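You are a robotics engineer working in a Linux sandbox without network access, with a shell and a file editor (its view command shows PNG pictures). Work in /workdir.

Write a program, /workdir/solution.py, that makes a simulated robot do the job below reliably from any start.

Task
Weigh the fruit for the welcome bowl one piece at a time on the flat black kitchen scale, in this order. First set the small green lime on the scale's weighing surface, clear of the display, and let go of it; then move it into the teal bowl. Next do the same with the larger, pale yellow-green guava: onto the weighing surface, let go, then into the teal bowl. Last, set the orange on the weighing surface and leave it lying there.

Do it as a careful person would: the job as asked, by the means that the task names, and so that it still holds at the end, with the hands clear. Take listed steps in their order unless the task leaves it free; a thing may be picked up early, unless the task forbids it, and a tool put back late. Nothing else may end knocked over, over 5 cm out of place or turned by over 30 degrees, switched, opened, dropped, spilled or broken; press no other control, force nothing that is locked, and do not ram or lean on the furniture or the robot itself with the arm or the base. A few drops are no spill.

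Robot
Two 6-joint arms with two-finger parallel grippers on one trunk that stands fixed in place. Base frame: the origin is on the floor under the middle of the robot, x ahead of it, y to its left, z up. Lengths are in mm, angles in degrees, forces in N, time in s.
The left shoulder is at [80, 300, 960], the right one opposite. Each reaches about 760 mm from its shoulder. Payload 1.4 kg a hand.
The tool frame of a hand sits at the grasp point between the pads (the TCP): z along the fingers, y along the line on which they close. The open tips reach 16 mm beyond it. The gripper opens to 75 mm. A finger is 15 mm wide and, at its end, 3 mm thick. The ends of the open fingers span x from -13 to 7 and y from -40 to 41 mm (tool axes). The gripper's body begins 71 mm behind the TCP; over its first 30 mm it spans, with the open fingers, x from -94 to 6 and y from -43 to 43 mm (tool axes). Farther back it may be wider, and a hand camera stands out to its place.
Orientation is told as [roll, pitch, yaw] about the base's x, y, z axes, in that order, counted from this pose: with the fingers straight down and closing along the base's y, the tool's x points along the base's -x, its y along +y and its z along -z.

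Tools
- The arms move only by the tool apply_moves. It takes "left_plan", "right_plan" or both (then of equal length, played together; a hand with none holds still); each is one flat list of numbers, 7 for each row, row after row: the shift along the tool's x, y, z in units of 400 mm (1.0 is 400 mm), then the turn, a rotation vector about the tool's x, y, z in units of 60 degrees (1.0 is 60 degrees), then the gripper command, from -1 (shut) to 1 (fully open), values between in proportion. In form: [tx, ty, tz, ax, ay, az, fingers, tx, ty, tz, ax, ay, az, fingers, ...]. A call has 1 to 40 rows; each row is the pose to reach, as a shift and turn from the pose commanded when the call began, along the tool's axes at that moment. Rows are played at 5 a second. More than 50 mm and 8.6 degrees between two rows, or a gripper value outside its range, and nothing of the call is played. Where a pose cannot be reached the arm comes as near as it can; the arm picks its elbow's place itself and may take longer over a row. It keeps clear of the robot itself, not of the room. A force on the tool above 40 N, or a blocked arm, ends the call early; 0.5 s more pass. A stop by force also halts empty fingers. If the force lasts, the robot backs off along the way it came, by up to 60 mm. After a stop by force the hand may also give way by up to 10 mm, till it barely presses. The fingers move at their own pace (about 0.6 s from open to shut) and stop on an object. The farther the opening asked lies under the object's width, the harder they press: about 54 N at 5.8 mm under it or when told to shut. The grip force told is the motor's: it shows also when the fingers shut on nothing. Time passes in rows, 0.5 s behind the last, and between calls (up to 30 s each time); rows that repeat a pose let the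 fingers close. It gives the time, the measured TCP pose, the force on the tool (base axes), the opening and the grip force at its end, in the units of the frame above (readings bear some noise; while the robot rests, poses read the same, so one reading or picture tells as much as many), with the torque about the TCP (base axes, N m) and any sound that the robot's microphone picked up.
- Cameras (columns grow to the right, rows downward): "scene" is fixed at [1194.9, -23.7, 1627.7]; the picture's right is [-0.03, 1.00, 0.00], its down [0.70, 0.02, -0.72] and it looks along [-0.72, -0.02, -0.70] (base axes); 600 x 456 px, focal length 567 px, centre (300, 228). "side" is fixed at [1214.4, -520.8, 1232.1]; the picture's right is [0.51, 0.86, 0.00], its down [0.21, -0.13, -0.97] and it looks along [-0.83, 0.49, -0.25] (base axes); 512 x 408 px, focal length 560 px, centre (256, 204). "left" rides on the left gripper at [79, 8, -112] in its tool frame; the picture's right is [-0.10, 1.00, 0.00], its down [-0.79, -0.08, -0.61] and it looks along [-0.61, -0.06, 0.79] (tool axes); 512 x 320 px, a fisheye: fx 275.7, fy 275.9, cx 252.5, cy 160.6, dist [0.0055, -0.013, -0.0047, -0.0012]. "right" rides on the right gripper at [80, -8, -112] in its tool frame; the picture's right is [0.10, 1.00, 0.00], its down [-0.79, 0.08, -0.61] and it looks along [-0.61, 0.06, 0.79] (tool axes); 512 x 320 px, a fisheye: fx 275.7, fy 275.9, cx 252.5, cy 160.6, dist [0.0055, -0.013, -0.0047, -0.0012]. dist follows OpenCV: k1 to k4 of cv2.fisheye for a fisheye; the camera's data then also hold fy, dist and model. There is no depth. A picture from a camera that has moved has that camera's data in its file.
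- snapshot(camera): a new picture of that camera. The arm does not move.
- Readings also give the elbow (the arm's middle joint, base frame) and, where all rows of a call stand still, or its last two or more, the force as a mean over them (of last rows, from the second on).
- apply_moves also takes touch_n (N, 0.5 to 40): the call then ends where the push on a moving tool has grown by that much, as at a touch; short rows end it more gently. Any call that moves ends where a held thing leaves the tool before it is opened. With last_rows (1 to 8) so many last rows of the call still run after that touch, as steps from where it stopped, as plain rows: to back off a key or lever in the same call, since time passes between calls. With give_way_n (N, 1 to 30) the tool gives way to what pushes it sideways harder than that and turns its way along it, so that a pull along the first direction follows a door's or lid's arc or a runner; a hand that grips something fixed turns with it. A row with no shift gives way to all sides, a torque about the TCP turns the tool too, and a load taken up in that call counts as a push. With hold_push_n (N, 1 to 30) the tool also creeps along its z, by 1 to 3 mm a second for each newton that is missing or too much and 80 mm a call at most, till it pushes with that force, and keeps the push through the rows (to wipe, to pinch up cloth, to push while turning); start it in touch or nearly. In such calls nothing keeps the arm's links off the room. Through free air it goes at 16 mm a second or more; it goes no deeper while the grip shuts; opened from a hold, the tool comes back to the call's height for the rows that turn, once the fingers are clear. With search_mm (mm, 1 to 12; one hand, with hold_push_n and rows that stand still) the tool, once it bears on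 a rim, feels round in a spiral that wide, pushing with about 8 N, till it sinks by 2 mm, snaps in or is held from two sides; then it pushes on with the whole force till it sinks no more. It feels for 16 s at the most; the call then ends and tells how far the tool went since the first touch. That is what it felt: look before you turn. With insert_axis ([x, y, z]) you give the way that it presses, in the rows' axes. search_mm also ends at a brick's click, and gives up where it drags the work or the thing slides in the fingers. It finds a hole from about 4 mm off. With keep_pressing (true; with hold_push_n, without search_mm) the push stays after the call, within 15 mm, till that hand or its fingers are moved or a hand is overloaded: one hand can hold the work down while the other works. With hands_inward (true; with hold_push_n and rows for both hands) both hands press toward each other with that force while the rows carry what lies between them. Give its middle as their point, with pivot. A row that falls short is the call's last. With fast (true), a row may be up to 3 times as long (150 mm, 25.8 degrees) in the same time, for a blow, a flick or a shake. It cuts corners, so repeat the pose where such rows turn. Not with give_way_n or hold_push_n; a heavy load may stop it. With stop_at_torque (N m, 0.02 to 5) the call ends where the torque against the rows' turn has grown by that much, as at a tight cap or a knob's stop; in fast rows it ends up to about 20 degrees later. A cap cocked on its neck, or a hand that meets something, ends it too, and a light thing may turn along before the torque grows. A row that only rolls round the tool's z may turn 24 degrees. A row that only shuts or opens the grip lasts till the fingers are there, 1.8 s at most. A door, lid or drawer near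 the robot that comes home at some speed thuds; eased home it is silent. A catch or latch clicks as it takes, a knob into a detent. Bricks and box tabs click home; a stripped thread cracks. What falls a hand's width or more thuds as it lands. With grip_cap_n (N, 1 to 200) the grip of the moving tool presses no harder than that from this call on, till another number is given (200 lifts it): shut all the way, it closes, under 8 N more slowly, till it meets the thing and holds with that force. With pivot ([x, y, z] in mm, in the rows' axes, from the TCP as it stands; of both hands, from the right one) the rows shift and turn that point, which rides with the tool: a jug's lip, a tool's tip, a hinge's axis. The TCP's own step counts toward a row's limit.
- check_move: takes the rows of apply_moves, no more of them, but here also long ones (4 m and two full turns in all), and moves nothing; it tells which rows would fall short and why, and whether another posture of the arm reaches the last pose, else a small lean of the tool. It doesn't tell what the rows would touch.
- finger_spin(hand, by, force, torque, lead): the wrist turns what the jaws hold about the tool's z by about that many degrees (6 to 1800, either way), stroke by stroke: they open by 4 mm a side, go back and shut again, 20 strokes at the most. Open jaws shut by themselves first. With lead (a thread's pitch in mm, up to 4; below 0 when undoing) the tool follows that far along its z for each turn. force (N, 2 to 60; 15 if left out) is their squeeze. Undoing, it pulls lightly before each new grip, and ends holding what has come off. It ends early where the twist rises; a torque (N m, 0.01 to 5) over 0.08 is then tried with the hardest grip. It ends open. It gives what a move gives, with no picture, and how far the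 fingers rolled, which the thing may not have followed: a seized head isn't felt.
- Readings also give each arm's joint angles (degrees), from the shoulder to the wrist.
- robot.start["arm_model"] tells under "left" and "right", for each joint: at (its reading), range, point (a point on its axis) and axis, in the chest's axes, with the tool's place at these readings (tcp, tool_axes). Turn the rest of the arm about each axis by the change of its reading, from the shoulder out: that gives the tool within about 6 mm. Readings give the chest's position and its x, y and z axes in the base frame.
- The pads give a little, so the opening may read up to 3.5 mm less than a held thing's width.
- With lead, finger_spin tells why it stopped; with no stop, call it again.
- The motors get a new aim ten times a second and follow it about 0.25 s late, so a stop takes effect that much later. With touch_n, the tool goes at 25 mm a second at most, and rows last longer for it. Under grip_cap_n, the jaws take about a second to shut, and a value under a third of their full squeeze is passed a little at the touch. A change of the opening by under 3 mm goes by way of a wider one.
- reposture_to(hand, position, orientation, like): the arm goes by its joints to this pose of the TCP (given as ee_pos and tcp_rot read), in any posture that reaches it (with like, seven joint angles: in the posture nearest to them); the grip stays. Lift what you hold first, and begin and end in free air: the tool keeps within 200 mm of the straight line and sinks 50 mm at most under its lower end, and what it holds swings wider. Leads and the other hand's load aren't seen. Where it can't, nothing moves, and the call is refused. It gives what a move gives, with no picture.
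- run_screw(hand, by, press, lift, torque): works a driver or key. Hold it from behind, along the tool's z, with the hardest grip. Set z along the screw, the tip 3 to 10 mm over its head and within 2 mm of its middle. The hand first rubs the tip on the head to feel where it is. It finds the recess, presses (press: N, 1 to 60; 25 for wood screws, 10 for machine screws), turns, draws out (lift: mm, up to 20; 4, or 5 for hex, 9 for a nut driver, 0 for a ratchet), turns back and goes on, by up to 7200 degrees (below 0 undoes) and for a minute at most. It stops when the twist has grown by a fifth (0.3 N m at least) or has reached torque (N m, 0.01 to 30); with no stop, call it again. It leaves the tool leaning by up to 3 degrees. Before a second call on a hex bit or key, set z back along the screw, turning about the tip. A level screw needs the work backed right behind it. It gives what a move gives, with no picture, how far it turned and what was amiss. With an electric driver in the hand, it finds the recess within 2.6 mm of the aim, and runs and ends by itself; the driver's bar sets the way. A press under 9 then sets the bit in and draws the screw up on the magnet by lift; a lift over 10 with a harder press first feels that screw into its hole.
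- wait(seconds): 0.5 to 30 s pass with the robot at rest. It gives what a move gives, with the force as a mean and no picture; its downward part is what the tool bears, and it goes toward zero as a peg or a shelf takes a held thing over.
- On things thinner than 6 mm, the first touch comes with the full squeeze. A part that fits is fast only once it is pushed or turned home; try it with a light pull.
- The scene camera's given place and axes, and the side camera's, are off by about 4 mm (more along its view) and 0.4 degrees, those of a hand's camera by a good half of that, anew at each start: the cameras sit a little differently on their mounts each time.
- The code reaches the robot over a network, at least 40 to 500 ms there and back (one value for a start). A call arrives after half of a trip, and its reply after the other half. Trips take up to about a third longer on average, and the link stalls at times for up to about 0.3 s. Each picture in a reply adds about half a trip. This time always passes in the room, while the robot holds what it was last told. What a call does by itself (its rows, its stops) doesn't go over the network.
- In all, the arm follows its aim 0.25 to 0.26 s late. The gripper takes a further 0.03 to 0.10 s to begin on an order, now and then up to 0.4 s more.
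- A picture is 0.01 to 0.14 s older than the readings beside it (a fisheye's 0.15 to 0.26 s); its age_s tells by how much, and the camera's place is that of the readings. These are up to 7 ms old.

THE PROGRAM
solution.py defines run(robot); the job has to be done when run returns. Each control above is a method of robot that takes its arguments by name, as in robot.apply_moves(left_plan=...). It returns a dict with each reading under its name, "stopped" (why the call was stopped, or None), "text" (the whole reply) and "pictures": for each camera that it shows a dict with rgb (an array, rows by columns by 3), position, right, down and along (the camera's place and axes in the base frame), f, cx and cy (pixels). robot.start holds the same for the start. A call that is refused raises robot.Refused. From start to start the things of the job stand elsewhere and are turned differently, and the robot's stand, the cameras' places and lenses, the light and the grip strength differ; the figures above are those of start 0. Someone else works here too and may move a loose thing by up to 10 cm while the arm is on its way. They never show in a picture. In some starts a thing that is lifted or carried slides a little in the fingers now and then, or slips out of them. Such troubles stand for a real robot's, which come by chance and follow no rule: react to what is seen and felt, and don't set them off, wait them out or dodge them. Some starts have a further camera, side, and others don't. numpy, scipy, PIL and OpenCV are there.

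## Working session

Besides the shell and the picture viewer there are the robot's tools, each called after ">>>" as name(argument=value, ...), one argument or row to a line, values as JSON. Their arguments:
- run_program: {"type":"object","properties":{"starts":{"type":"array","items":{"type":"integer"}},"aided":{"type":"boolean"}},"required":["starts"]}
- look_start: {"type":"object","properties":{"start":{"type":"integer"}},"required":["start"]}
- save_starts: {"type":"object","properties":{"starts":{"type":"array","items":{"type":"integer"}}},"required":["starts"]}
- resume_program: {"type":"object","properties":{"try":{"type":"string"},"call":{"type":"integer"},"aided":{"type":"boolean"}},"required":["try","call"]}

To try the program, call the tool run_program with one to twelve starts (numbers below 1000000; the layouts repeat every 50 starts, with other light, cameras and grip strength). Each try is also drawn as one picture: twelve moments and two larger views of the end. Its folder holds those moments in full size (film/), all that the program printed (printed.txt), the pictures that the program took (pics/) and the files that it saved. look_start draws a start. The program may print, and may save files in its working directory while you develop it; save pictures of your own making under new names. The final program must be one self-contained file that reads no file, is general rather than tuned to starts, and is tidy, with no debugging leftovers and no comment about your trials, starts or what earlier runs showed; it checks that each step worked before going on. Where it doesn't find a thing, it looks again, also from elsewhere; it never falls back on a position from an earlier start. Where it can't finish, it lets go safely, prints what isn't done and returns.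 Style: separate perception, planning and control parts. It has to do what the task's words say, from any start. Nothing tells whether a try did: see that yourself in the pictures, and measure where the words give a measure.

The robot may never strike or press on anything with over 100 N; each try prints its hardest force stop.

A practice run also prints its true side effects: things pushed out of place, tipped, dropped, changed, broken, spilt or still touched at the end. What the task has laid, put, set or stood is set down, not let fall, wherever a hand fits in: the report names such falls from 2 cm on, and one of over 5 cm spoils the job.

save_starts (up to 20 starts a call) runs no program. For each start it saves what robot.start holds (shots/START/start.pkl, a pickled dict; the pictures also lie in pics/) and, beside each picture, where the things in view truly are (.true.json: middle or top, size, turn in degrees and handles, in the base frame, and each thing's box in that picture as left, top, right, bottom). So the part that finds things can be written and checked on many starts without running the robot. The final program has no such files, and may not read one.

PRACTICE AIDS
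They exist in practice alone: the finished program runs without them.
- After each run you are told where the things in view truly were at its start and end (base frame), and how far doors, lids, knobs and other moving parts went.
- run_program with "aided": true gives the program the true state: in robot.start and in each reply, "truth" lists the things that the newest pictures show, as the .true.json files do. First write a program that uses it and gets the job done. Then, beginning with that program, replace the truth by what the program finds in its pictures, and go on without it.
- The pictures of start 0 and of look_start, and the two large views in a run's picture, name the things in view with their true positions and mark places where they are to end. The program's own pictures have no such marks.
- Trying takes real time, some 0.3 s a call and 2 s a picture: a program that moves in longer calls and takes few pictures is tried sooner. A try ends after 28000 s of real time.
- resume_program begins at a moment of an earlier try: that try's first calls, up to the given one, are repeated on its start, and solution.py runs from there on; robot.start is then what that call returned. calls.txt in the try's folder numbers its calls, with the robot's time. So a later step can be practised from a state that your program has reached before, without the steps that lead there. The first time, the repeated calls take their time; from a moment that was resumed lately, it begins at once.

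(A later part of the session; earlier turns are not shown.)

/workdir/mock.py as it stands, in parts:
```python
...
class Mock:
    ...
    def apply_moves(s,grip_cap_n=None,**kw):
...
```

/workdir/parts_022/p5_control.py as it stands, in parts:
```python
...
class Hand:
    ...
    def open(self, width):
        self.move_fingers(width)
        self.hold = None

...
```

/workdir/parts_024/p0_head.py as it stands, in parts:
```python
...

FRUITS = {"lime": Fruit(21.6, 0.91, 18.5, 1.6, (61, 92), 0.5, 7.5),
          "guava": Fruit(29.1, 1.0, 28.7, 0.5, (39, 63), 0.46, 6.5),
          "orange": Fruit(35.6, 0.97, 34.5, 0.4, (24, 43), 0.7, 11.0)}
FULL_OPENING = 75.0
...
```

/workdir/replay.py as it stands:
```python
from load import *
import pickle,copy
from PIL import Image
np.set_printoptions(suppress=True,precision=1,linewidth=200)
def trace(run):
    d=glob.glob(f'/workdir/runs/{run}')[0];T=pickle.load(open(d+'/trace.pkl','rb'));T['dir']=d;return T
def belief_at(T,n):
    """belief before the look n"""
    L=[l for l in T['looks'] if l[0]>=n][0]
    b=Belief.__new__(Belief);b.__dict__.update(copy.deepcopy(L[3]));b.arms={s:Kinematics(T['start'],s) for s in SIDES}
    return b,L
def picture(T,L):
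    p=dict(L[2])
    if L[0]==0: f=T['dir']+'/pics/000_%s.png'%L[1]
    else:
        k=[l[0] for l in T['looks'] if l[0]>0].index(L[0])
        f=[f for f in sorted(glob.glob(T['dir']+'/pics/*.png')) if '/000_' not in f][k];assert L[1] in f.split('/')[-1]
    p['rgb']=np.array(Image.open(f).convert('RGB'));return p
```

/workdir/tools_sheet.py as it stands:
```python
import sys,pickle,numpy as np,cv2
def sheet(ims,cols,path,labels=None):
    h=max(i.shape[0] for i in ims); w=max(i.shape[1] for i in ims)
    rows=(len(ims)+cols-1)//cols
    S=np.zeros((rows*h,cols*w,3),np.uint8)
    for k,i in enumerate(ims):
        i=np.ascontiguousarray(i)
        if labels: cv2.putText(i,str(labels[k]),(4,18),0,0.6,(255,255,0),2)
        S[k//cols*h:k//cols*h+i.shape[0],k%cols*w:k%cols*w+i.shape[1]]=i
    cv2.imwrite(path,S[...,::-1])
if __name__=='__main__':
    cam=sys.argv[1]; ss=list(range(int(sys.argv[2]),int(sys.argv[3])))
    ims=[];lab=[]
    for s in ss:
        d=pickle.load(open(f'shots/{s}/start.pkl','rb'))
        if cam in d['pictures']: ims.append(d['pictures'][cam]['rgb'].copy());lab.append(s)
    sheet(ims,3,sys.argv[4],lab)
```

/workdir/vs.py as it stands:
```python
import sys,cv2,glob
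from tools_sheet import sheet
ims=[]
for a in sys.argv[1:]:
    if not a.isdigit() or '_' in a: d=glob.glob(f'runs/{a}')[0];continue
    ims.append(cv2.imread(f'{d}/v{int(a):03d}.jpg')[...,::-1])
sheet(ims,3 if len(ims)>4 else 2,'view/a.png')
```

```bash
cd /workdir && cat t3.py; python3 t3.py 025; python3 t3.py 022
```

```text
from replay import *
import sys
for d in sorted(glob.glob('runs/'+sys.argv[1]+'*')):
    T=trace(d[5:]);print(d)
    M=T['moves'];s=''
    for i,m in enumerate(M):
        if m[7]>0.8 or (i+1<len(M) and M[i+1][7]>0.8) or (i and M[i-1][7]>0.8): s+=' #%d:%.1f/%.1f'%(m[0],m[6],m[7])
        elif s: print('  ',s);s=''
    if s: print('  ',s)
runs/025_start128802
    #19:66.1/0.0 #20:43.8/6.2 #21:43.8/6.6 #22:43.8/6.3 #23:43.8/6.9 #26:43.8/6.2 #27:43.8/6.9 #28:59.1/0.0
    #39:65.1/0.0 #40:44.2/5.4 #41:44.2/5.1 #42:44.2/5.3 #43:44.2/5.4 #46:44.2/4.9 #47:44.2/5.6 #48:44.2/5.2 #49:51.1/0.0
    #59:75.0/0.1 #60:54.6/2.3 #61:53.8/3.9 #62:53.8/3.7 #63:53.8/3.7 #66:53.8/4.4 #67:53.8/4.4 #68:73.7/0.1
    #80:74.9/0.1 #81:54.3/6.6 #82:54.4/6.6 #83:54.5/6.6 #84:54.5/6.0 #87:54.5/5.9 #88:54.5/6.7 #89:66.6/0.0
    #102:73.7/0.0 #103:70.3/3.2 #104:68.9/7.1 #105:68.9/7.3 #106:68.9/7.7 #109:68.9/7.6 #110:68.9/7.4 #111:68.9/7.7 #112:68.9/7.5 #113:75.0/0.2
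runs/025_start130
    #19:65.4/0.0 #20:44.2/5.3 #21:44.2/5.4 #22:44.2/6.1 #23:44.2/5.1 #26:44.2/6.2 #27:44.2/5.2 #28:59.2/0.0
    #39:64.9/0.1 #40:44.4/1.9 #41:43.3/4.3 #42:43.3/4.7 #43:43.3/4.4 #46:43.3/4.8 #47:43.3/4.4 #48:51.6/0.1
    #58:75.1/0.1 #59:54.9/4.2 #60:52.4/8.4 #61:52.4/8.2 #62:52.4/8.0 #65:52.4/8.3 #66:52.4/8.1 #67:52.3/8.0 #68:52.3/8.3 #69:74.2/0.1
    #83:74.7/0.0 #84:55.9/2.9 #85:52.5/5.9 #86:53.0/6.9 #87:53.0/7.0 #90:53.0/7.0 #91:53.0/6.5 #92:66.9/0.3
    #104:74.2/0.0 #105:70.2/3.7 #106:68.7/8.6 #107:68.7/9.2 #108:68.7/8.5 #111:68.7/9.1 #112:68.7/8.2 #113:75.0/0.0
runs/025_start240116
    #21:66.1/0.0 #22:40.6/6.4 #23:40.6/6.7 #24:40.6/6.9 #25:40.4/5.4 #28:40.4/5.2 #29:40.4/5.1 #30:40.1/5.3 #31:59.5/0.1
    #44:65.4/0.0 #45:41.3/4.5 #46:40.1/9.1 #47:40.1/9.7 #48:40.1/9.4 #51:40.1/9.3 #52:40.1/9.3 #53:40.1/9.0 #54:51.2/0.0
    #65:74.8/0.2 #66:54.9/4.5 #67:54.9/4.4 #68:54.9/4.6 #69:54.9/4.3 #72:54.9/4.0 #73:54.9/3.8 #74:74.1/0.1
    #86:74.9/0.1 #87:55.4/3.9 #88:52.9/7.8 #89:53.4/9.1 #90:53.4/8.5 #93:53.4/8.3 #94:53.4/8.2 #95:66.0/0.1
    #108:74.1/0.1 #109:70.2/2.7 #110:68.2/8.0 #111:68.2/7.5 #112:68.2/7.7 #115:68.2/7.5 #116:68.2/7.4 #117:68.2/7.7 #118:74.7/0.0
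runs/025_start333025
    #19:66.0/0.0 #20:40.7/2.4 #21:39.4/8.0 #22:39.4/8.3 #23:39.4/7.8 #26:39.4/7.4 #27:39.4/7.7 #28:39.4/7.6 #29:59.4/0.1
    #41:65.4/0.0 #42:43.2/2.0 #43:42.5/7.3 #44:42.5/7.9 #45:42.5/7.8 #48:42.5/7.4 #49:42.5/8.0 #50:42.5/7.6 #51:51.2/0.0
    #62:74.9/0.0 #63:54.8/3.8 #64:54.8/3.5 #65:54.8/4.1 #67:58.9/0.0
    #75:74.8/0.1 #76:54.8/3.9 #77:52.5/8.9 #78:52.5/8.6 #79:52.5/8.7 #82:52.5/8.4 #83:52.5/8.7 #84:52.5/8.8 #85:74.6/0.0
    #96:74.6/0.2 #97:56.0/2.4 #98:52.7/10.4 #99:52.7/10.1 #100:52.7/10.3 #103:52.7/10.5 #104:52.7/10.3 #105:65.8/0.0
    #119:74.6/0.1 #120:69.7/3.0 #121:68.0/8.4 #122:68.0/8.6 #123:68.0/8.3 #126:68.0/8.6 #127:68.0/8.7 #128:68.0/8.9 #129:75.1/0.0
runs/025_start417738
    #19:66.0/0.0 #20:44.8/3.8 #21:43.7/9.8 #22:43.7/9.3 #23:43.7/9.2 #26:43.7/9.0 #27:43.7/9.6 #28:59.8/0.2
    #40:65.6/0.1 #41:44.8/3.1 #42:44.2/8.0 #43:43.8/7.1 #44:43.5/5.0 #47:43.5/5.5 #48:43.5/4.8 #49:51.7/0.0
    #59:75.1/0.0 #60:55.1/2.7 #61:52.7/10.0 #62:52.7/9.9 #63:52.7/9.9 #66:52.7/10.4 #67:52.7/10.1 #68:74.0/0.0
    #81:74.6/0.0 #82:55.4/3.1 #83:54.6/4.8 #84:54.6/4.9 #85:54.6/4.8 #88:54.6/4.9 #89:54.6/4.9 #90:66.6/0.1
    #102:74.0/0.1 #103:68.6/5.2 #104:67.9/9.6 #105:67.9/9.5 #106:67.9/9.6 #109:67.9/10.2 #110:67.9/9.6 #111:67.8/9.9 #112:75.1/0.1
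runs/025_start505510
    #19:65.8/0.1 #20:42.4/5.5 #21:42.4/6.0 #22:42.4/5.7 #23:42.3/5.5 #26:42.3/5.2 #27:42.4/5.2 #28:42.2/5.4 #29:59.3/0.0
    #40:65.3/0.0 #41:43.7/2.0 #42:42.6/5.7 #43:42.6/5.8 #44:42.6/5.3 #47:42.6/5.4 #48:42.6/6.1 #49:42.6/6.0 #50:51.7/0.6
    #64:74.8/0.0 #65:69.8/2.0 #66:67.8/8.6 #67:67.8/8.2 #68:67.7/8.6 #71:67.7/8.9 #72:67.7/8.7 #73:74.8/0.1 #74:74.8/0.0 #79:0.0/39.3 #81:0.0/39.0 #83:0.0/39.6 #84:0.0/39.5 #85:0.0/39.2 #86:0.0/38.7 #91:0.0/39.4 #93:0.0/39.4 #95:0.0/39.2 #96:0.0/39.3 #97:0.0/39.4 #102:0.0/38.9 #104:75.0/0.0
    #107:75.0/0.1 #108:54.6/6.5 #109:53.9/7.8 #110:53.9/8.6 #111:53.9/8.4 #114:53.9/8.5 #115:53.9/8.6 #116:53.9/8.6 #117:74.2/0.1
    #129:74.7/0.2 #130:56.3/3.8 #131:55.7/5.0 #132:55.7/5.1 #133:55.7/5.3 #136:55.7/5.8 #137:55.7/5.3 #138:65.9/0.1
    #150:74.2/0.1 #151:70.5/2.0 #152:68.6/8.9 #153:68.6/8.5 #154:68.1/8.7 #157:68.1/8.2 #158:68.1/8.5 #159:68.1/8.2 #160:74.9/0.1
runs/025_start612231
    #20:66.2/0.1 #21:44.9/4.2 #22:43.8/7.9 #23:43.8/8.6 #24:43.8/8.6 #27:43.8/8.5 #28:43.8/8.3 #29:43.8/8.8 #30:59.1/0.1
    #44:65.8/0.1 #45:41.8/3.4 #46:40.5/8.5 #47:41.0/8.0 #48:41.0/7.7 #51:41.0/8.1 #52:41.0/8.2 #53:41.0/8.5 #54:41.0/8.6 #55:51.7/0.0
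    #67:74.4/0.0 #68:69.7/2.3 #69:67.8/8.6 #70:67.8/8.7 #71:67.8/8.6 #76:67.8/8.9 #77:67.8/8.3 #78:67.8/8.6 #79:75.0/0.1
    #111:74.8/0.1 #112:56.0/1.9 #113:53.8/6.5 #114:53.8/7.3 #115:53.8/6.8 #120:53.8/6.4 #121:53.8/7.1 #122:74.7/0.2
    #136:74.8/0.1 #137:57.5/2.3 #138:55.0/8.6 #139:55.0/8.9 #140:55.0/8.5 #143:55.0/8.9 #144:55.0/9.2 #145:66.5/0.0
    #157:74.7/0.1 #158:69.2/6.2 #159:68.3/9.3 #160:68.3/10.0 #161:68.3/9.5 #164:68.3/9.6 #165:68.3/9.6 #166:75.0/0.0
runs/025_start71339
    #19:65.8/0.1 #20:43.9/4.1 #21:42.7/8.1 #22:42.7/8.6 #23:42.7/9.0 #26:42.7/8.7 #27:42.7/8.5 #28:58.7/0.0
    #41:66.1/0.0 #42:42.0/5.9 #43:42.0/6.4 #44:42.0/5.7 #45:42.0/5.9 #48:41.7/5.9 #49:41.7/5.9 #50:51.2/0.0
    #59:75.0/0.0 #60:53.1/18.3 #61:52.9/7.3 #62:52.9/8.2 #63:52.6/7.3 #66:52.6/7.1 #67:52.6/7.2 #68:74.7/0.0
    #79:74.7/0.0 #80:55.2/3.1 #81:53.2/8.3 #82:52.9/7.2 #83:52.9/7.2 #86:52.9/7.9 #87:52.9/7.8 #88:66.1/0.0
    #99:75.1/0.0 #100:68.8/5.3 #101:67.7/9.2 #102:67.7/8.2 #103:67.7/8.5 #106:68.0/8.0 #107:68.0/8.5 #108:68.0/7.8 #109:68.0/7.6 #110:74.6/0.1
runs/025_start777704
    #19:64.9/0.0 #20:43.5/2.7 #21:42.1/8.8 #22:42.1/8.4 #23:42.1/8.6 #26:42.1/8.3 #27:42.1/8.0 #28:42.1/8.4 #29:59.3/0.0
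    #40:65.1/0.1 #41:43.7/1.7 #42:42.9/4.6 #43:42.9/4.7 #44:43.1/4.8 #47:43.2/4.7 #48:42.8/4.5 #49:42.8/5.0 #50:50.7/0.1
    #72:74.9/0.1 #73:54.8/3.3 #74:52.7/7.4 #75:52.7/6.7 #76:52.7/7.7 #79:52.7/7.0 #80:52.7/7.9 #81:52.7/7.4 #82:52.7/7.3 #83:73.9/0.0
    #95:74.8/0.1 #96:56.3/1.9 #97:54.6/5.3 #98:54.6/5.5 #99:54.6/5.9 #102:54.3/5.1 #103:54.3/5.8 #104:54.3/5.4 #105:66.3/0.1
    #116:73.9/0.0 #117:69.6/3.4 #118:67.9/9.6 #119:67.9/10.1 #120:67.9/9.6 #123:67.9/9.5 #124:67.9/9.5 #125:75.0/0.0
runs/025_start845612
    #19:66.1/0.0 #20:42.8/4.7 #21:41.8/8.8 #22:41.9/7.3 #23:41.9/7.1 #26:41.9/7.8 #27:41.9/7.0 #28:41.9/7.3 #29:41.9/7.3 #30:59.4/0.1
    #42:65.7/0.0 #43:43.3/2.1 #44:42.1/6.5 #45:42.1/5.9 #46:42.1/6.4 #49:42.1/6.7 #50:42.1/6.4 #51:42.1/6.4 #52:51.4/0.0
    #62:74.8/0.2 #63:54.5/1.9 #64:52.0/7.4 #65:52.0/7.6 #66:52.0/7.6 #69:52.0/6.4 #70:52.0/6.1 #71:52.0/5.8 #72:73.8/0.1
    #84:74.7/0.0 #85:54.3/6.4 #86:54.3/6.3 #87:54.3/6.2 #88:54.3/6.4 #91:54.3/6.1 #92:54.3/5.8 #93:54.3/6.0 #94:66.3/0.1
    #105:73.8/0.0 #106:70.2/2.3 #107:68.1/9.7 #108:68.1/9.7 #109:68.1/10.2 #112:68.1/10.0 #113:68.1/9.7 #114:68.1/9.3 #115:74.9/0.0
runs/025_start950021
    #19:64.8/0.1 #20:42.5/2.3 #21:43.7/7.7 #22:43.7/8.0 #23:43.7/7.8 #26:43.7/7.8 #27:43.7/8.0 #28:43.7/7.9 #29:59.7/0.1
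    #41:66.1/0.1 #42:41.6/3.6 #43:41.1/7.5 #44:41.1/7.3 #45:41.1/6.9 #48:41.1/7.1 #49:41.1/6.8 #50:50.8/0.0
    #62:75.0/0.0 #63:52.0/2.1 #64:52.9/7.8 #65:52.9/7.2 #66:52.9/7.4 #69:52.9/7.4 #70:52.9/7.7 #71:74.0/0.1
    #82:74.0/0.0 #83:53.3/20.1 #84:52.4/8.4 #85:52.4/7.5 #86:52.4/7.6 #89:52.4/7.2 #90:52.4/7.4 #91:65.9/0.1
    #102:74.8/0.0 #103:68.4/7.8 #104:68.7/6.5 #105:68.7/6.6 #106:68.7/6.7 #109:68.7/6.8 #110:68.7/6.9 #111:74.9/0.0
runs/025_start99
    #19:64.6/0.2 #20:41.5/4.4 #21:41.5/4.3 #22:41.5/5.0 #23:41.5/4.9 #26:40.5/6.2 #27:40.5/6.3 #28:40.5/5.8 #29:59.4/0.0
    #42:66.0/0.0 #43:41.9/7.0 #44:41.9/7.0 #45:41.9/6.7 #46:41.9/7.3 #49:41.9/6.8 #50:41.9/7.5 #51:50.8/0.0
    #62:74.9/0.1 #63:56.0/2.0 #64:52.6/5.9 #65:52.9/7.3 #66:52.9/7.8 #69:52.9/7.5 #70:52.9/7.2 #71:73.8/0.1
    #82:73.8/0.1 #83:55.2/1.4 #84:52.0/10.6 #85:52.0/10.9 #86:51.7/10.5 #89:51.7/10.4 #90:51.7/10.1 #91:66.1/0.1
    #103:75.0/0.1 #104:69.7/3.8 #105:68.2/10.1 #106:68.2/9.6 #107:68.2/8.7 #110:68.2/9.3 #111:68.2/9.0 #112:68.2/9.8 #113:75.2/0.0
runs/022_start1111
    #19:65.9/0.0 #20:42.3/8.3 #21:42.6/8.2 #22:42.6/8.3 #23:42.6/7.5 #24:74.5/0.1 #25:0.0/18.8 #26:0.0/18.8 #29:0.0/19.4 #31:74.9/0.0
    #36:65.1/0.0 #37:45.0/3.3 #38:44.0/6.8 #39:44.0/7.1 #40:44.0/7.1 #43:44.0/7.3 #44:44.0/7.3 #45:44.0/6.8 #46:59.1/0.1
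    #59:65.2/0.0 #60:44.5/5.5 #61:44.5/5.6 #62:44.5/5.4 #63:44.5/5.3 #66:44.5/5.6 #69:44.5/6.2 #70:44.5/5.9 #71:51.1/0.1 #72:51.1/0.0 #76:0.1/2.5 #78:0.1/2.6 #79:0.1/2.5 #81:0.1/3.2 #82:0.1/2.6 #83:0.1/2.6 #88:0.1/2.2 #90:74.9/0.1
    #94:74.9/0.0 #95:53.5/3.5 #96:53.2/3.8 #97:53.3/4.0 #98:53.3/3.9 #101:53.3/3.5 #102:53.3/4.1 #103:74.3/0.0
    #116:74.3/0.1 #117:55.8/2.5 #118:52.9/7.1 #119:53.0/7.7 #120:53.0/7.3 #123:53.0/7.7 #124:53.0/7.3 #125:53.0/7.6 #126:66.0/0.1
    #139:75.0/0.1 #140:68.7/4.4 #141:67.3/11.7 #142:67.3/11.4 #143:67.3/11.0 #146:67.3/11.3 #147:67.3/11.4 #148:75.0/0.0
runs/022_start150
    #19:66.3/0.0 #20:42.8/6.3 #21:42.8/5.9 #22:42.8/5.9 #23:42.8/6.4 #26:42.8/6.2 #27:42.8/5.5 #28:59.7/0.1
    #42:65.6/0.0 #43:42.1/6.7 #44:42.1/6.5 #45:42.1/6.1 #46:42.1/6.8 #49:42.1/5.2 #50:42.2/5.7 #51:51.2/0.0
    #63:74.6/0.0 #64:54.4/5.8 #65:54.4/6.0 #66:54.4/6.1 #67:54.4/6.0 #68:75.1/0.1
    #78:74.7/0.1 #79:53.5/3.4 #80:53.5/3.8 #81:53.5/3.7 #82:53.5/3.9 #85:53.5/3.8 #86:53.5/3.3 #87:53.5/3.8 #88:74.6/0.1
    #101:74.8/0.0 #102:54.8/2.3 #103:51.5/4.1 #104:52.3/7.2 #105:52.3/7.7 #108:52.3/7.5 #109:52.3/7.8 #110:65.8/0.1
    #125:74.6/0.1 #126:69.1/5.8 #127:67.4/11.2 #128:67.4/11.2 #129:67.4/11.0 #132:67.4/10.7 #133:67.9/11.4 #134:74.7/0.0
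runs/022_start203
    #19:65.9/0.0 #20:43.0/6.3 #21:43.0/6.0 #22:43.0/6.0 #23:43.2/6.0 #24:74.7/0.0 #25:0.0/12.2 #26:0.0/11.8 #29:0.0/12.6 #31:65.1/0.0
    #36:65.1/0.0 #37:46.5/4.0 #38:45.8/7.4 #39:45.8/7.0 #40:45.8/7.4 #43:45.8/7.0 #44:45.8/7.1 #45:45.8/7.0 #46:59.3/0.0
    #59:65.2/0.1 #60:46.5/2.3 #61:45.2/6.3 #62:45.2/6.2 #63:45.2/5.8 #66:45.2/5.9 #67:45.2/5.1 #68:45.2/5.9 #69:51.9/0.0
    #82:75.3/0.0 #83:54.4/2.2 #84:52.1/7.3 #85:52.1/7.2 #86:51.9/6.6 #89:51.9/6.7 #90:51.9/6.3 #91:51.9/5.9 #92:51.9/6.8 #93:73.8/0.0
    #106:74.8/0.1 #107:56.0/1.2 #108:56.0/1.5 #109:52.9/7.4 #110:53.1/7.4 #111:53.1/7.8 #114:53.1/7.1 #115:53.1/7.1 #116:67.1/0.0
    #127:73.8/0.1 #128:68.9/5.2 #129:68.4/7.7 #130:68.4/8.2 #131:68.4/8.0 #134:68.4/7.5 #135:68.4/7.7 #136:75.0/0.1
runs/022_start2214
    #21:66.2/0.0 #22:42.6/7.6 #23:42.9/6.9 #24:42.8/6.1 #25:42.8/6.6 #28:42.8/6.0 #29:42.7/6.3 #30:59.5/0.1
    #41:65.6/0.2 #42:43.8/1.6 #43:42.7/7.8 #44:42.7/8.6 #45:42.6/7.3 #48:42.6/7.6 #49:42.6/7.6 #50:51.5/0.0
    #60:75.1/0.0 #61:55.5/3.0 #62:52.9/7.1 #63:52.9/7.4 #64:52.9/7.7 #65:74.7/0.2
    #78:75.2/0.0 #79:54.5/1.8 #80:51.9/8.2 #81:51.9/8.4 #82:51.9/8.9 #85:51.9/8.8 #86:51.9/8.4 #87:74.4/0.0
    #100:74.4/0.0 #101:53.6/2.9 #102:51.1/10.8 #103:51.1/10.5 #104:51.1/11.0 #107:51.1/10.2 #108:51.1/10.4 #109:66.0/0.2
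    #119:74.3/0.1 #120:69.3/3.5 #121:67.4/9.7 #122:67.4/10.0 #123:67.4/9.3 #126:67.4/10.4 #127:67.4/10.0 #128:67.4/10.1 #129:67.4/10.0 #130:75.3/0.0
runs/022_start3317
    #20:66.0/0.0 #21:43.2/3.5 #22:42.6/6.1 #23:42.6/6.4 #24:42.1/4.9 #27:42.1/5.1 #28:42.4/4.6 #29:42.4/5.1 #30:59.3/0.0
    #42:66.0/0.1 #43:44.9/4.0 #44:44.0/5.9 #45:44.0/5.7 #46:44.0/6.2 #47:75.0/0.0
    #59:65.3/0.0 #60:41.1/5.5 #61:41.1/4.8 #62:41.1/5.3 #63:41.1/4.9 #66:41.1/4.9 #67:41.1/4.9 #68:50.9/0.1
    #78:74.9/0.1 #79:55.0/3.7 #80:55.0/4.2 #81:53.9/7.2 #82:53.9/6.7 #85:53.9/7.7 #86:53.9/6.4 #87:74.1/0.1
    #99:74.1/0.1 #100:55.7/3.6 #101:53.4/10.8 #102:53.4/11.3 #103:53.3/9.9 #106:53.3/10.2 #109:53.3/9.6 #110:53.3/8.9 #111:65.9/0.1
    #124:75.0/0.0 #125:69.4/3.2 #126:67.7/9.9 #127:67.7/9.4 #128:67.7/9.7 #131:67.7/10.0 #132:67.7/9.6 #133:67.7/9.7 #134:74.8/0.2
runs/022_start4420
    #19:66.1/0.0 #20:42.6/8.3 #21:42.7/6.1 #22:42.7/6.3 #23:42.7/6.2 #26:42.7/6.9 #27:42.7/6.6 #28:59.0/0.1
    #41:64.8/0.0 #42:41.8/5.0 #43:41.8/4.8 #44:41.8/4.6 #45:41.8/4.5 #48:41.8/4.4 #49:41.8/5.2 #50:50.6/0.1
    #59:74.9/0.2 #60:56.0/2.3 #61:52.0/14.8 #62:52.0/7.2 #63:52.0/7.1 #66:52.0/7.1 #67:52.0/7.6 #68:74.1/0.1
    #79:74.1/0.1 #80:53.2/4.3 #81:53.2/4.0 #82:53.2/4.4 #83:53.2/4.0 #86:53.2/4.1 #87:53.2/4.4 #88:65.7/0.0
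    #102:74.8/0.0 #103:69.8/4.3 #104:68.3/8.4 #105:68.3/8.7 #106:68.3/8.9 #107:75.1/0.1 #108:52.5/6.9 #109:69.0/0.1
    #117:75.0/0.0 #118:68.0/17.3 #119:68.0/12.4 #120:68.0/12.4 #121:67.9/12.0 #124:67.9/10.8 #125:67.9/11.8 #126:75.0/0.1
runs/022_start5524
    #29:66.3/0.1 #30:41.8/20.0 #31:42.8/8.3 #32:42.8/7.6 #33:42.8/8.6 #36:42.8/7.8 #37:42.7/8.6 #38:58.9/0.8
    #65:64.6/0.1 #66:42.2/7.3 #67:42.2/7.4 #68:42.2/7.1 #69:42.2/6.4 #72:42.2/7.1 #73:42.2/7.4 #74:51.0/0.1
    #107:74.6/0.1 #108:51.1/18.3 #109:51.6/7.2 #110:51.6/8.1 #111:51.6/7.7 #114:51.6/7.5 #115:51.6/7.2 #116:74.6/0.2
    #129:74.6/0.0 #130:52.9/2.3 #131:50.8/9.7 #132:50.8/9.7 #133:50.8/9.5 #134:74.7/0.0
    #146:74.9/0.1 #147:51.9/4.4 #148:51.9/4.4 #149:51.9/4.1 #150:51.9/4.6 #153:51.9/4.2 #154:51.9/4.4 #155:66.1/0.0
    #166:74.9/0.0 #167:69.7/4.5 #168:68.0/10.4 #169:68.0/10.4 #170:68.0/10.4 #173:68.0/10.4 #174:68.0/9.9 #175:75.3/0.1
runs/022_start608
    #20:66.0/0.0 #21:42.6/3.7 #22:42.0/4.1 #23:42.0/4.5 #24:42.0/5.0 #27:42.0/4.8 #28:42.0/4.2 #29:59.2/0.1
    #42:66.1/0.1 #43:42.8/6.0 #44:42.8/5.7 #45:42.8/5.7 #46:42.8/6.4 #49:42.8/6.4 #50:42.8/5.5 #51:42.8/5.9 #52:51.5/0.0
    #61:74.5/0.1 #62:56.1/1.4 #63:53.5/8.2 #64:53.5/7.5 #65:53.5/7.4 #68:53.5/7.7 #71:53.5/7.7 #72:53.5/7.4 #73:74.4/0.1
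    #84:74.4/0.0 #85:55.5/2.0 #86:53.4/6.5 #87:53.4/7.4 #88:53.4/7.2 #89:74.9/0.0
    #102:74.8/0.0 #103:54.6/7.2 #104:54.6/7.2 #105:54.6/7.1 #106:54.5/6.1 #109:54.5/6.5 #110:54.5/6.3 #111:54.5/6.6 #112:66.2/0.0
    #122:74.9/0.0 #123:69.8/4.2 #124:68.6/8.6 #125:68.5/7.9 #126:68.6/8.8 #129:68.6/8.2 #130:68.5/8.4 #131:75.1/0.1
runs/022_start6626
    #23:66.0/0.1 #24:43.5/4.7 #25:43.5/5.1 #26:43.5/4.7 #27:43.5/4.9 #30:43.5/4.2 #31:43.5/4.6 #32:59.5/0.1
    #44:64.7/0.0 #45:43.8/5.0 #46:43.8/4.8 #47:43.8/5.4 #48:43.8/4.4 #52:43.8/4.8 #54:43.8/4.6 #55:59.5/0.1 #57:59.5/0.1 #58:43.8/4.6 #59:74.9/0.0 #60:0.1/36.1 #63:0.1/36.4 #65:0.1/36.5 #67:65.0/0.0 #69:65.0/0.0 #70:43.3/1.4 #71:41.3/9.9 #72:41.3/9.9 #73:41.3/9.4 #76:41.3/10.0 #77:41.3/9.8 #78:51.2/0.1
    #90:75.1/0.0 #91:53.5/16.3 #92:54.5/7.6 #93:54.5/7.2 #94:54.5/7.4 #97:54.5/6.7 #98:54.5/7.8 #99:54.5/7.3 #100:74.4/0.1
    #113:74.4/0.2 #114:55.7/2.2 #115:52.8/11.3 #116:53.4/7.6 #117:53.5/8.0 #120:53.4/8.5 #121:53.4/7.7 #122:66.1/0.0
    #133:75.1/0.1 #134:69.7/4.3 #135:68.5/10.1 #136:68.5/10.3 #137:68.5/9.8 #140:68.5/10.1 #141:68.5/9.9 #142:74.9/0.1
runs/022_start900034
    #21:65.8/0.1 #22:42.3/5.8 #23:42.3/5.5 #24:42.3/6.3 #25:41.9/4.8 #28:41.9/4.8 #29:41.9/4.7 #30:59.2/0.0
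    #41:64.9/0.1 #42:43.3/1.2 #43:43.3/1.5 #44:42.1/8.3 #45:42.1/8.6 #46:42.1/8.5 #47:75.1/0.1 #48:0.2/11.7 #51:0.2/11.4 #53:65.2/0.0
    #57:65.2/0.0 #58:43.0/5.9 #59:43.0/5.9 #60:43.0/6.7 #61:43.0/6.7 #64:43.0/5.9 #67:43.0/5.5 #68:43.0/5.7 #69:43.0/6.5 #70:50.9/0.0
    #83:75.2/0.1 #84:51.4/1.8 #85:52.4/6.7 #86:52.4/6.6 #87:52.4/6.1 #90:52.4/6.4 #91:52.4/6.3 #92:52.4/6.9 #93:74.4/0.0
    #105:74.4/0.0 #106:55.9/1.7 #107:53.6/8.7 #108:53.4/8.6 #109:53.3/7.1 #112:53.3/7.5 #113:53.3/7.8 #114:65.9/0.0
    #123:75.1/0.0 #124:70.0/3.2 #125:68.2/8.5 #126:68.2/7.6 #127:68.2/8.2 #130:68.2/7.7 #131:68.2/8.3 #132:74.7/0.1
```

```bash
cd /workdir && python3 - <<'E'
import pickle,numpy as np
T=pickle.load(open('runs/025_start333025/trace.pkl','rb'))
for m in T['moves']:
    if 60<=m[0]<=84: print(m[0],m[1],len(m[2]),m[4],m[5],m[6],m[7])
E
sed -n 60,70p runs/025_start333025/calls.txt; python3 vs.py 025_start333025 59 61 69 72
```

```text
60 right 3 None [-7.7, -0.5, -1.2] 74.9 0.0
62 right 7 None [-8.2, -0.6, -0.3] 74.9 0.0
63 right 3 None [-4.4, -1.0, 0.5] 54.8 3.8
64 right 3 None [-5.1, 0.0, -0.4] 54.8 3.5
65 right 5 guava [4.1, 0.5, -1.9] 54.8 4.1
67 right 3 None [-3.4, -0.2, -1.8] 58.9 0.0
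68 right 8 None [3.8, 0.5, 0.0] 58.9 0.0
71 right 5 None [-2.3, -0.3, -2.2] 58.9 0.1
73 right 8 None [-7.8, -2.1, -1.1] 74.8 0.0
75 right 6 None [-6.7, -1.5, -0.4] 74.8 0.1
76 right 3 None [-2.6, -0.8, -0.5] 54.8 3.9
77 right 3 None [-4.5, -2.3, 0.5] 52.5 8.9
78 right 6 guava [0.9, -0.3, -2.4] 52.5 8.6
79 right 14 guava [2.6, 1.7, -0.6] 52.5 8.7
82 right 6 guava [4.3, 1.5, 0.8] 52.5 8.4
83 right 3 guava [-5.4, -3.1, -2.6] 52.5 8.7
84 right 4 guava [-3.0, -3.0, 0.4] 52.5 8.8
60 123.4 s apply_moves
61 123.7 s snapshot
62 126.5 s apply_moves
63 129.0 s apply_moves
64 130.3 s apply_moves
65 132.1 s apply_moves
66 134.9 s apply_moves
67 137.3 s apply_moves
68 139.6 s apply_moves
69 139.8 s snapshot
70 142.1 s reposture_to
```

```bash
cd /workdir && grep -rli "brok\|crush\|bruis" runs/*/*.txt | head; ls runs/019_start150 runs/020_start150 runs/021_start150 | head -30; tail -n 25 runs/020_start150/printed.txt | cut -c1-220; tail -n 12 runs/021_start150/printed.txt | cut -c1-260
```

```text
runs/019_start150:
calls.txt
film
film.png
pics
printed.txt
solution.py

runs/020_start150:
calls.txt
film
film.png
pics
printed.txt
solution.py

runs/021_start150:
calls.txt
film
film.png
pics
printed.txt
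solution.py
2 54.7/7.9 54.1/5.8 | 55.8/2.4 56.1/2.4 | 55.6/3.3 55.6/3.2 | 56.8/0.9 52.2/15.4 | 54.5/3.0 54.5/2.5
3 54.0/3.3 54.0/3.1 | 53.3/10.1 53.0/6.7 | 54.1/3.2 54.1/3.2 | 54.7/1.7 54.7/2.6 | 52.8/9.8 51.8/6.7
4 52.4/10.0 51.8/7.7 | 52.9/15.2 52.0/6.5 | 52.0/9.4 52.0/7.5 | 52.8/14.3 51.9/7.9 | 52.4/6.8 52.4/6.7
5 52.2/8.2 51.8/7.1 | 53.1/3.2 53.1/3.6 | 53.0/4.7 53.0/5.0 | 51.8/9.0 51.7/8.3 | 52.1/9.8 51.5/8.7
6 51.8/8.4 51.7/8.5 | 51.8/8.9 51.8/9.1 | 52.9/4.3 52.9/4.7 | 52.5/5.6 52.5/5.1 | 52.1/10.3 51.8/9.2
7 52.5/6.3 52.5/5.6 | 52.8/4.6 52.8/3.7 | 52.7/5.5 52.7/5.8 | 52.4/5.7 52.4/6.4 | 53.0/4.7 53.0/4.3
8 51.6/12.6 51.0/9.4 | 52.1/4.8 52.1/5.1 | 51.7/14.1 51.0/8.0 | 51.8/7.0 51.8/7.0 | 50.9/9.2 50.8/9.2
[[597.0, -198.0, 904.0]]
54.9/3.0 52.8/7.7 | 53.2/6.4 53.2/6.3 | 52.2/10.0 52.2/9.6
54.7/2.9 52.5/8.0 | 54.6/2.6 52.2/9.1 | 52.0/8.9 52.0/8.3
54.5/2.3 52.1/7.8 | 54.3/2.4 52.5/7.6 | 52.0/9.5 52.0/9.4
54.6/2.2 53.9/3.6 | 54.6/2.6 53.7/3.7 | 54.0/4.3 54.0/4.0
54.5/2.6 52.2/8.5 | 54.6/2.5 52.6/7.6 | 52.0/8.2 52.0/8.8
54.4/2.0 51.8/9.8 | 53.5/3.9 53.5/3.7 | 53.9/3.7 53.9/4.0
54.0/2.8 52.2/7.7 | 54.7/2.4 52.2/8.2 | 52.0/8.5 52.0/8.5
54.5/2.2 52.3/7.7 | 54.6/1.9 52.3/7.8 | 52.0/8.5 52.0/8.4
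54.6/1.7 51.6/8.8 | 54.5/2.1 52.1/8.3 | 53.1/4.6 53.1/4.4
54.5/2.0 52.1/8.7 | 53.6/4.0 51.8/8.3 | 52.6/5.6 52.6/5.4
53.3/3.3 52.1/7.4 | 53.7/3.2 51.7/8.8 | 52.1/7.3 52.1/6.5
[[594.0, -199.0, 904.0]]
```

View /workdir/view/a.png

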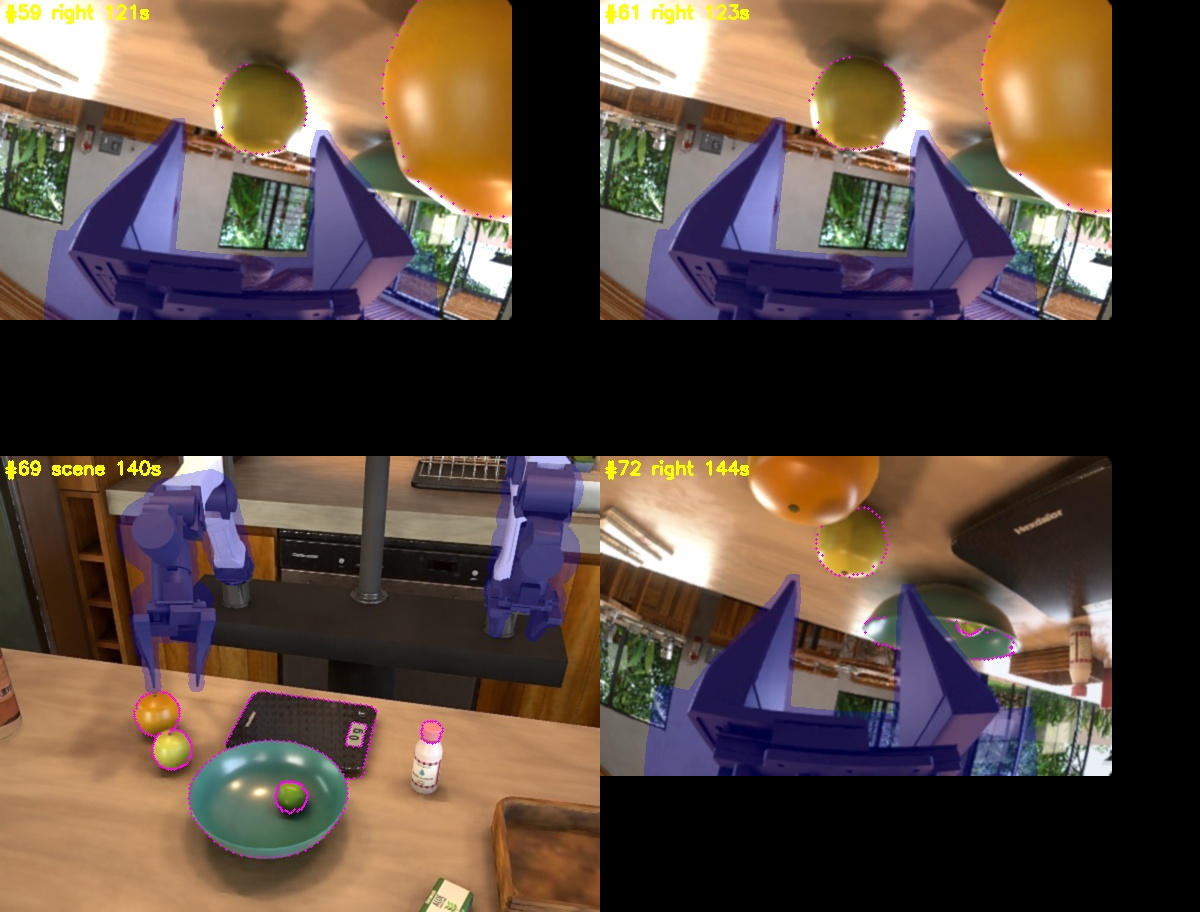

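```bash
cd /workdir && tail -n 32 runs/021_start150/solution.py; tail -n 3 runs/021_start150/calls.txt; head -n 3 runs/021_start150/calls.txt; ls -d runs/01[89]* runs/02[01]* | tr '\n' ' '
```

```text
def run(robot):
    def mv(w,n,cap,jig=0.0):
        r=robot.apply_moves(right_plan=[0,0,0,0,0,jig,max(2*w/75-1,-1)]*n,grip_cap_n=cap)
        return r
    def s(r): return '%.1f/%.1f%s'%(r['right_grip_width'],r['right_gripper_force'],'!' if r['stopped'] else '')
    def g(r): return [o['centre'] for o in r.get('truth',[]) if 'guava' in o['name']]
    for k in range(12):
        out=[]
        for cap in (1.5,3,6):
            out.append(s(mv(0,4,cap))+' '+s(mv(0,2,6)))
            mv(75,1,cap)
        print(' | '.join(out))
    print(g(robot.snapshot(camera='right')))
169 297.7 s apply_moves
170 298.9 s apply_moves
171 299.0 s snapshot
1 2.4 s reposture_to
2 4.4 s apply_moves
3 5.2 s reposture_to
runs/018_start1007 runs/018_start150 runs/018_start2005 runs/018_start301 runs/018_start3013 runs/018_start456 runs/018_start500032 runs/018_start5028 runs/018_start60009 runs/018_start7022 runs/018_start8027 runs/018_start900034 runs/019_start150 runs/020_start150 runs/021_start150 
```

```bash
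cd /workdir && cat > grip_test.py <<'E'
def run(robot):
    def mv(w,n,cap):
        return robot.apply_moves(right_plan=[0,0,0,0,0,0,max(2*w/75-1,-1)]*n,grip_cap_n=cap)
    out=[]
    for k in range(45):
        for _ in range(3):
            a=mv(0,3,2.5)
            if a['right_gripper_force']>1.25: break
        b=mv(0,3,CAP)
        out.append('%.0f>%.1f'%(a['right_gripper_force'],b['right_gripper_force']))
        w=b['right_grip_width'];mv(75,3,CAP)
    print(' '.join(out),'last width',w)
E
(echo "CAP=9.0"; cat grip_test.py) > solution.py
```

```text
(no output)
```

>>> resume_program(
  try="025_start333025",
  call=62,
  aided=true,
)

```text
start 333025: the program ran to its end; ended at 377 s after 135 calls; force stops 0; side effects: none; picture: runs/026_start333025/film.png
truly, at the start (base frame, mm): lime middle [616.0, 259.0, 893.0], turned 122.0 degrees; kitchen scale pan top [544.0, -38.0, 893.0], turned 180.0 degrees; welcome fruit bowl middle [744.0, -20.0, 906.0], turned -10.0 degrees; guava middle [719.0, -263.0, 904.0], turned -96.0 degrees; orange middle [587.0, -254.0, 909.0], turned -111.0 degrees; kitchen scale tare button middle [489.0, 66.0, 894.0], slid to -0.0 (shut 0.0, open 2.0); body lotion bottle middle [620.0, 180.0, 930.0], turned 75.0 degrees; kitchen scale middle [544.0, -20.0, 884.0], turned 180.0 degrees; rose wine bottle middle [648.0, -522.0, 1036.0], turned 122.0 degrees
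truly, at the end (base frame, mm): lime middle [790.0, -9.0, 902.0], turned 81.0 degrees; kitchen scale pan top [544.0, -38.0, 893.0], turned -180.0 degrees; welcome fruit bowl middle [744.0, -20.0, 906.0], turned -10.0 degrees; guava middle [717.0, -263.0, 904.0], turned -94.0 degrees; orange middle [587.0, -254.0, 909.0], turned -111.0 degrees; chocolate bar middle [878.0, -479.0, 879.0], turned 39.0 degrees; rose wine bottle middle [648.0, -522.0, 1036.0], turned 122.0 degrees; kitchen scale middle [544.0, -20.0, 884.0], turned -180.0 degrees; chocolate bar middle [900.0, -501.0, 887.0], turned 33.0 degrees; kitchen scale tare button middle [489.0, 66.0, 894.0], slid to -0.0 (shut 0.0, open 2.0); chocolate bar middle [921.0, -525.0, 879.0], turned 47.0 degrees; body lotion bottle middle [620.0, 180.0, 930.0], turned 75.0 degrees; rose wine bottle middle [690.0, -602.0, 1036.0], turned 102.0 degrees; gadget top drawer middle [651.0, -54.0, 590.0], slid to 0.0 (shut 0.0, open 425.0); bottle drawer middle [665.0, -569.0, 640.0], slid to 0.0 (shut 0.0, open 425.0); chocolate bar middle [989.0, -579.0, 887.0], turned 49.0 degrees
truly, parts that move: kitchen scale tare button slides from 0 (shut) to 2 (open) mm: -0 at the start, -0 to -0 on the way, -0 at the end; bowl drawer slides from 0 (shut) to 425 (open) mm: 0 at the start, 0 to 0 on the way, 0 at the end; gadget top drawer slides from 0 (shut) to 425 (open) mm: 0 at the start, 0 to 0 on the way, 0 at the end; bottle drawer slides from 0 (shut) to 425 (open) mm: 0 at the start, 0 to 0 on the way, 0 at the end
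4>6.2 4>6.4 24>8.5 7>7.0 3>10.7 19>9.6 4>6.4 3>6.3 4>6.1 2>7.4 4>7.7 2>8.7 4>8.4 5>8.7 20>9.3 3>8.2 6>7.1 3>9.5 2>7.8 5>11.1 2>5.0 2>9.4 3>8.8 2>8.5 3>5.2 3>8.6 2>9.5 2>8.2 3>8.8 2>10.6 4>11.1 4>6.6 4>11.1 2>9.1 2>7.8 5>7.6 4>7.0 4>6.4 4>6.6 2>5.0 2>7.8 2>8.0 2>8.1 3>8.9 2>8.9 last width 52.3
```

```bash
cd /workdir && (echo "CAP=14.0"; cat grip_test.py) > solution.py
```

```text
(no output)
```

>>> resume_program(
  try="025_start333025",
  call=62,
  aided=true,
)

```text
start 333025: the program ran to its end; ended at 378 s after 135 calls; force stops 0; side effects: none; picture: runs/027_start333025/film.png
truly, at the start (base frame, mm): lime middle [616.0, 259.0, 893.0], turned 122.0 degrees; kitchen scale pan top [544.0, -38.0, 893.0], turned 180.0 degrees; welcome fruit bowl middle [744.0, -20.0, 906.0], turned -10.0 degrees; guava middle [719.0, -263.0, 904.0], turned -96.0 degrees; orange middle [587.0, -254.0, 909.0], turned -111.0 degrees; kitchen scale tare button middle [489.0, 66.0, 894.0], slid to -0.0 (shut 0.0, open 2.0); body lotion bottle middle [620.0, 180.0, 930.0], turned 75.0 degrees; kitchen scale middle [544.0, -20.0, 884.0], turned 180.0 degrees; rose wine bottle middle [648.0, -522.0, 1036.0], turned 122.0 degrees
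truly, at the end (base frame, mm): lime middle [790.0, -9.0, 902.0], turned 81.0 degrees; kitchen scale pan top [544.0, -38.0, 893.0], turned -180.0 degrees; welcome fruit bowl middle [744.0, -20.0, 906.0], turned -10.0 degrees; guava middle [715.0, -268.0, 904.0], turned -96.0 degrees; orange middle [587.0, -254.0, 909.0], turned -111.0 degrees; chocolate bar middle [878.0, -479.0, 879.0], turned 39.0 degrees; rose wine bottle middle [648.0, -522.0, 1036.0], turned 122.0 degrees; chocolate bar middle [900.0, -501.0, 887.0], turned 33.0 degrees; kitchen scale middle [544.0, -20.0, 884.0], turned -180.0 degrees; kitchen scale tare button middle [489.0, 66.0, 894.0], slid to -0.0 (shut 0.0, open 2.0); chocolate bar middle [921.0, -525.0, 879.0], turned 47.0 degrees; body lotion bottle middle [620.0, 180.0, 930.0], turned 75.0 degrees; rose wine bottle middle [690.0, -602.0, 1036.0], turned 102.0 degrees; gadget top drawer middle [651.0, -54.0, 590.0], slid to 0.0 (shut 0.0, open 425.0); chocolate bar middle [969.0, -565.0, 879.0], turned 54.0 degrees; bottle drawer middle [665.0, -569.0, 640.0], slid to 0.0 (shut 0.0, open 425.0)
truly, parts that move: kitchen scale tare button slides from 0 (shut) to 2 (open) mm: -0 at the start, -0 to -0 on the way, -0 at the end; gadget top drawer slides from 0 (shut) to 425 (open) mm: 0 at the start, 0 to 0 on the way, 0 at the end; bottle drawer slides from 0 (shut) to 425 (open) mm: 0 at the start, 0 to 0 on the way, 0 at the end
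4>8.6 4>9.2 4>8.3 4>8.3 3>13.2 4>8.6 4>12.9 4>8.9 4>9.0 4>8.7 4>9.4 4>9.2 4>9.2 4>8.8 3>8.3 4>9.2 4>8.5 4>8.5 4>8.1 3>9.3 4>9.1 4>9.0 4>8.8 4>8.8 4>9.6 4>9.1 4>8.7 4>8.4 4>8.9 4>8.4 4>8.7 4>8.9 16>15.8 4>8.5 4>13.1 4>8.4 3>9.0 4>8.6 4>13.0 4>8.6 4>12.7 4>13.1 4>12.7 4>9.1 4>9.1 last width 53.2
```

```bash
cd /workdir && sed -i 's/(61, 92), 0.5, 7.5)/(61, 92), 0.5, 8.5)/; s/(39, 63), 0.46, 6.5)/(39, 63), 0.46, 10.0)/; s/(24, 43), 0.7, 11.0)/(24, 43), 0.7, 14.0)/' parts/p0_head.py && grep -n "Fruit(" parts/p0_head.py && ./build.sh && grep " look " runs/025_start71339/log.txt | head -12 | cut -c1-150 && python3 crop.py orange 025_start71339:11,13,14,16
```

```text
55:FRUITS = {"lime": Fruit(21.6, 0.91, 18.5, 1.6, (61, 92), 0.5, 8.5),
56:          "guava": Fruit(29.1, 1.0, 28.7, 0.5, (39, 63), 0.46, 10.0),
57:          "orange": Fruit(35.6, 0.97, 34.5, 0.4, (24, 43), 0.7, 14.0)}
1747 lines
   0.0   #0 look scene scale*[472,-18] bowl*[735,-66] bottle*[615,181] lime*[535,238] guava*[615,-331] orange*[483,-327]
   0.0   #0 look side scale*[480,-19] bowl*[743,-66] bottle*[620,180] lime*[541,237] guava*[622,-332] orange*[491,-329]
   9.6   #6 look right scale*[1,3] bowl*[-1,2] bottle[-1,1] lime*[2,1,0] guava*[-1,3,0] orange*[-1,3,1]
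  14.0   #8 look right scale*[1,2] bowl*[-1,1] bottle[-1,1] lime*[2,0,1] guava[-1,1,0] orange[-1,2,1]
  21.0   #11 look left scale*[0,-4] bowl*[-2,-4] bottle[-2,-4] lime*[0,-5,0] guava[-1,-5,0] orange*[-3,-63,1]
  26.1   #13 look left scale*[0,-4] bowl*[-2,-5] bottle[-2,-4] lime[0,-4,0] guava[-1,-5,0] orange*[0,-20,1]
  26.1   #14 look scene scale*[0,-3] bowl*[-2,-4] bottle*[-1,-2] lime*[2,-3,0] guava*[-2,-4,0] orange*[-3,-4,1]
  34.2   #16 look left scale*[-4,-1] bowl[-5,-3] bottle*[-3,0] lime*[-2,-1,0] guava*[-6,-3,0] orange[-6,-3,1]
  40.0   #18 look left scale*[-4,-2] bowl[-5,-3] bottle*[-3,0] lime*[-2,-1,0] guava*[-5,-3,0] orange[-6,-3,1]
  54.3   #24 look scene scale*[-4,-2] bowl*[-5,-3] bottle*[-3,0] guava*[-5,-3,0] orange*[-6,-3,1]
  54.3   #25 look left scale*[-4,-1] bowl*[-5,-3] bottle[-3,0] guava[-5,-2,0] orange*[-5,-2,1]
  64.6   #31 look left scale*[-3,-1] bowl*[-4,-3] bottle[-3,0] lime*[-4,-1,1] guava[-5,-3,0] orange*[-5,-2,1]
```

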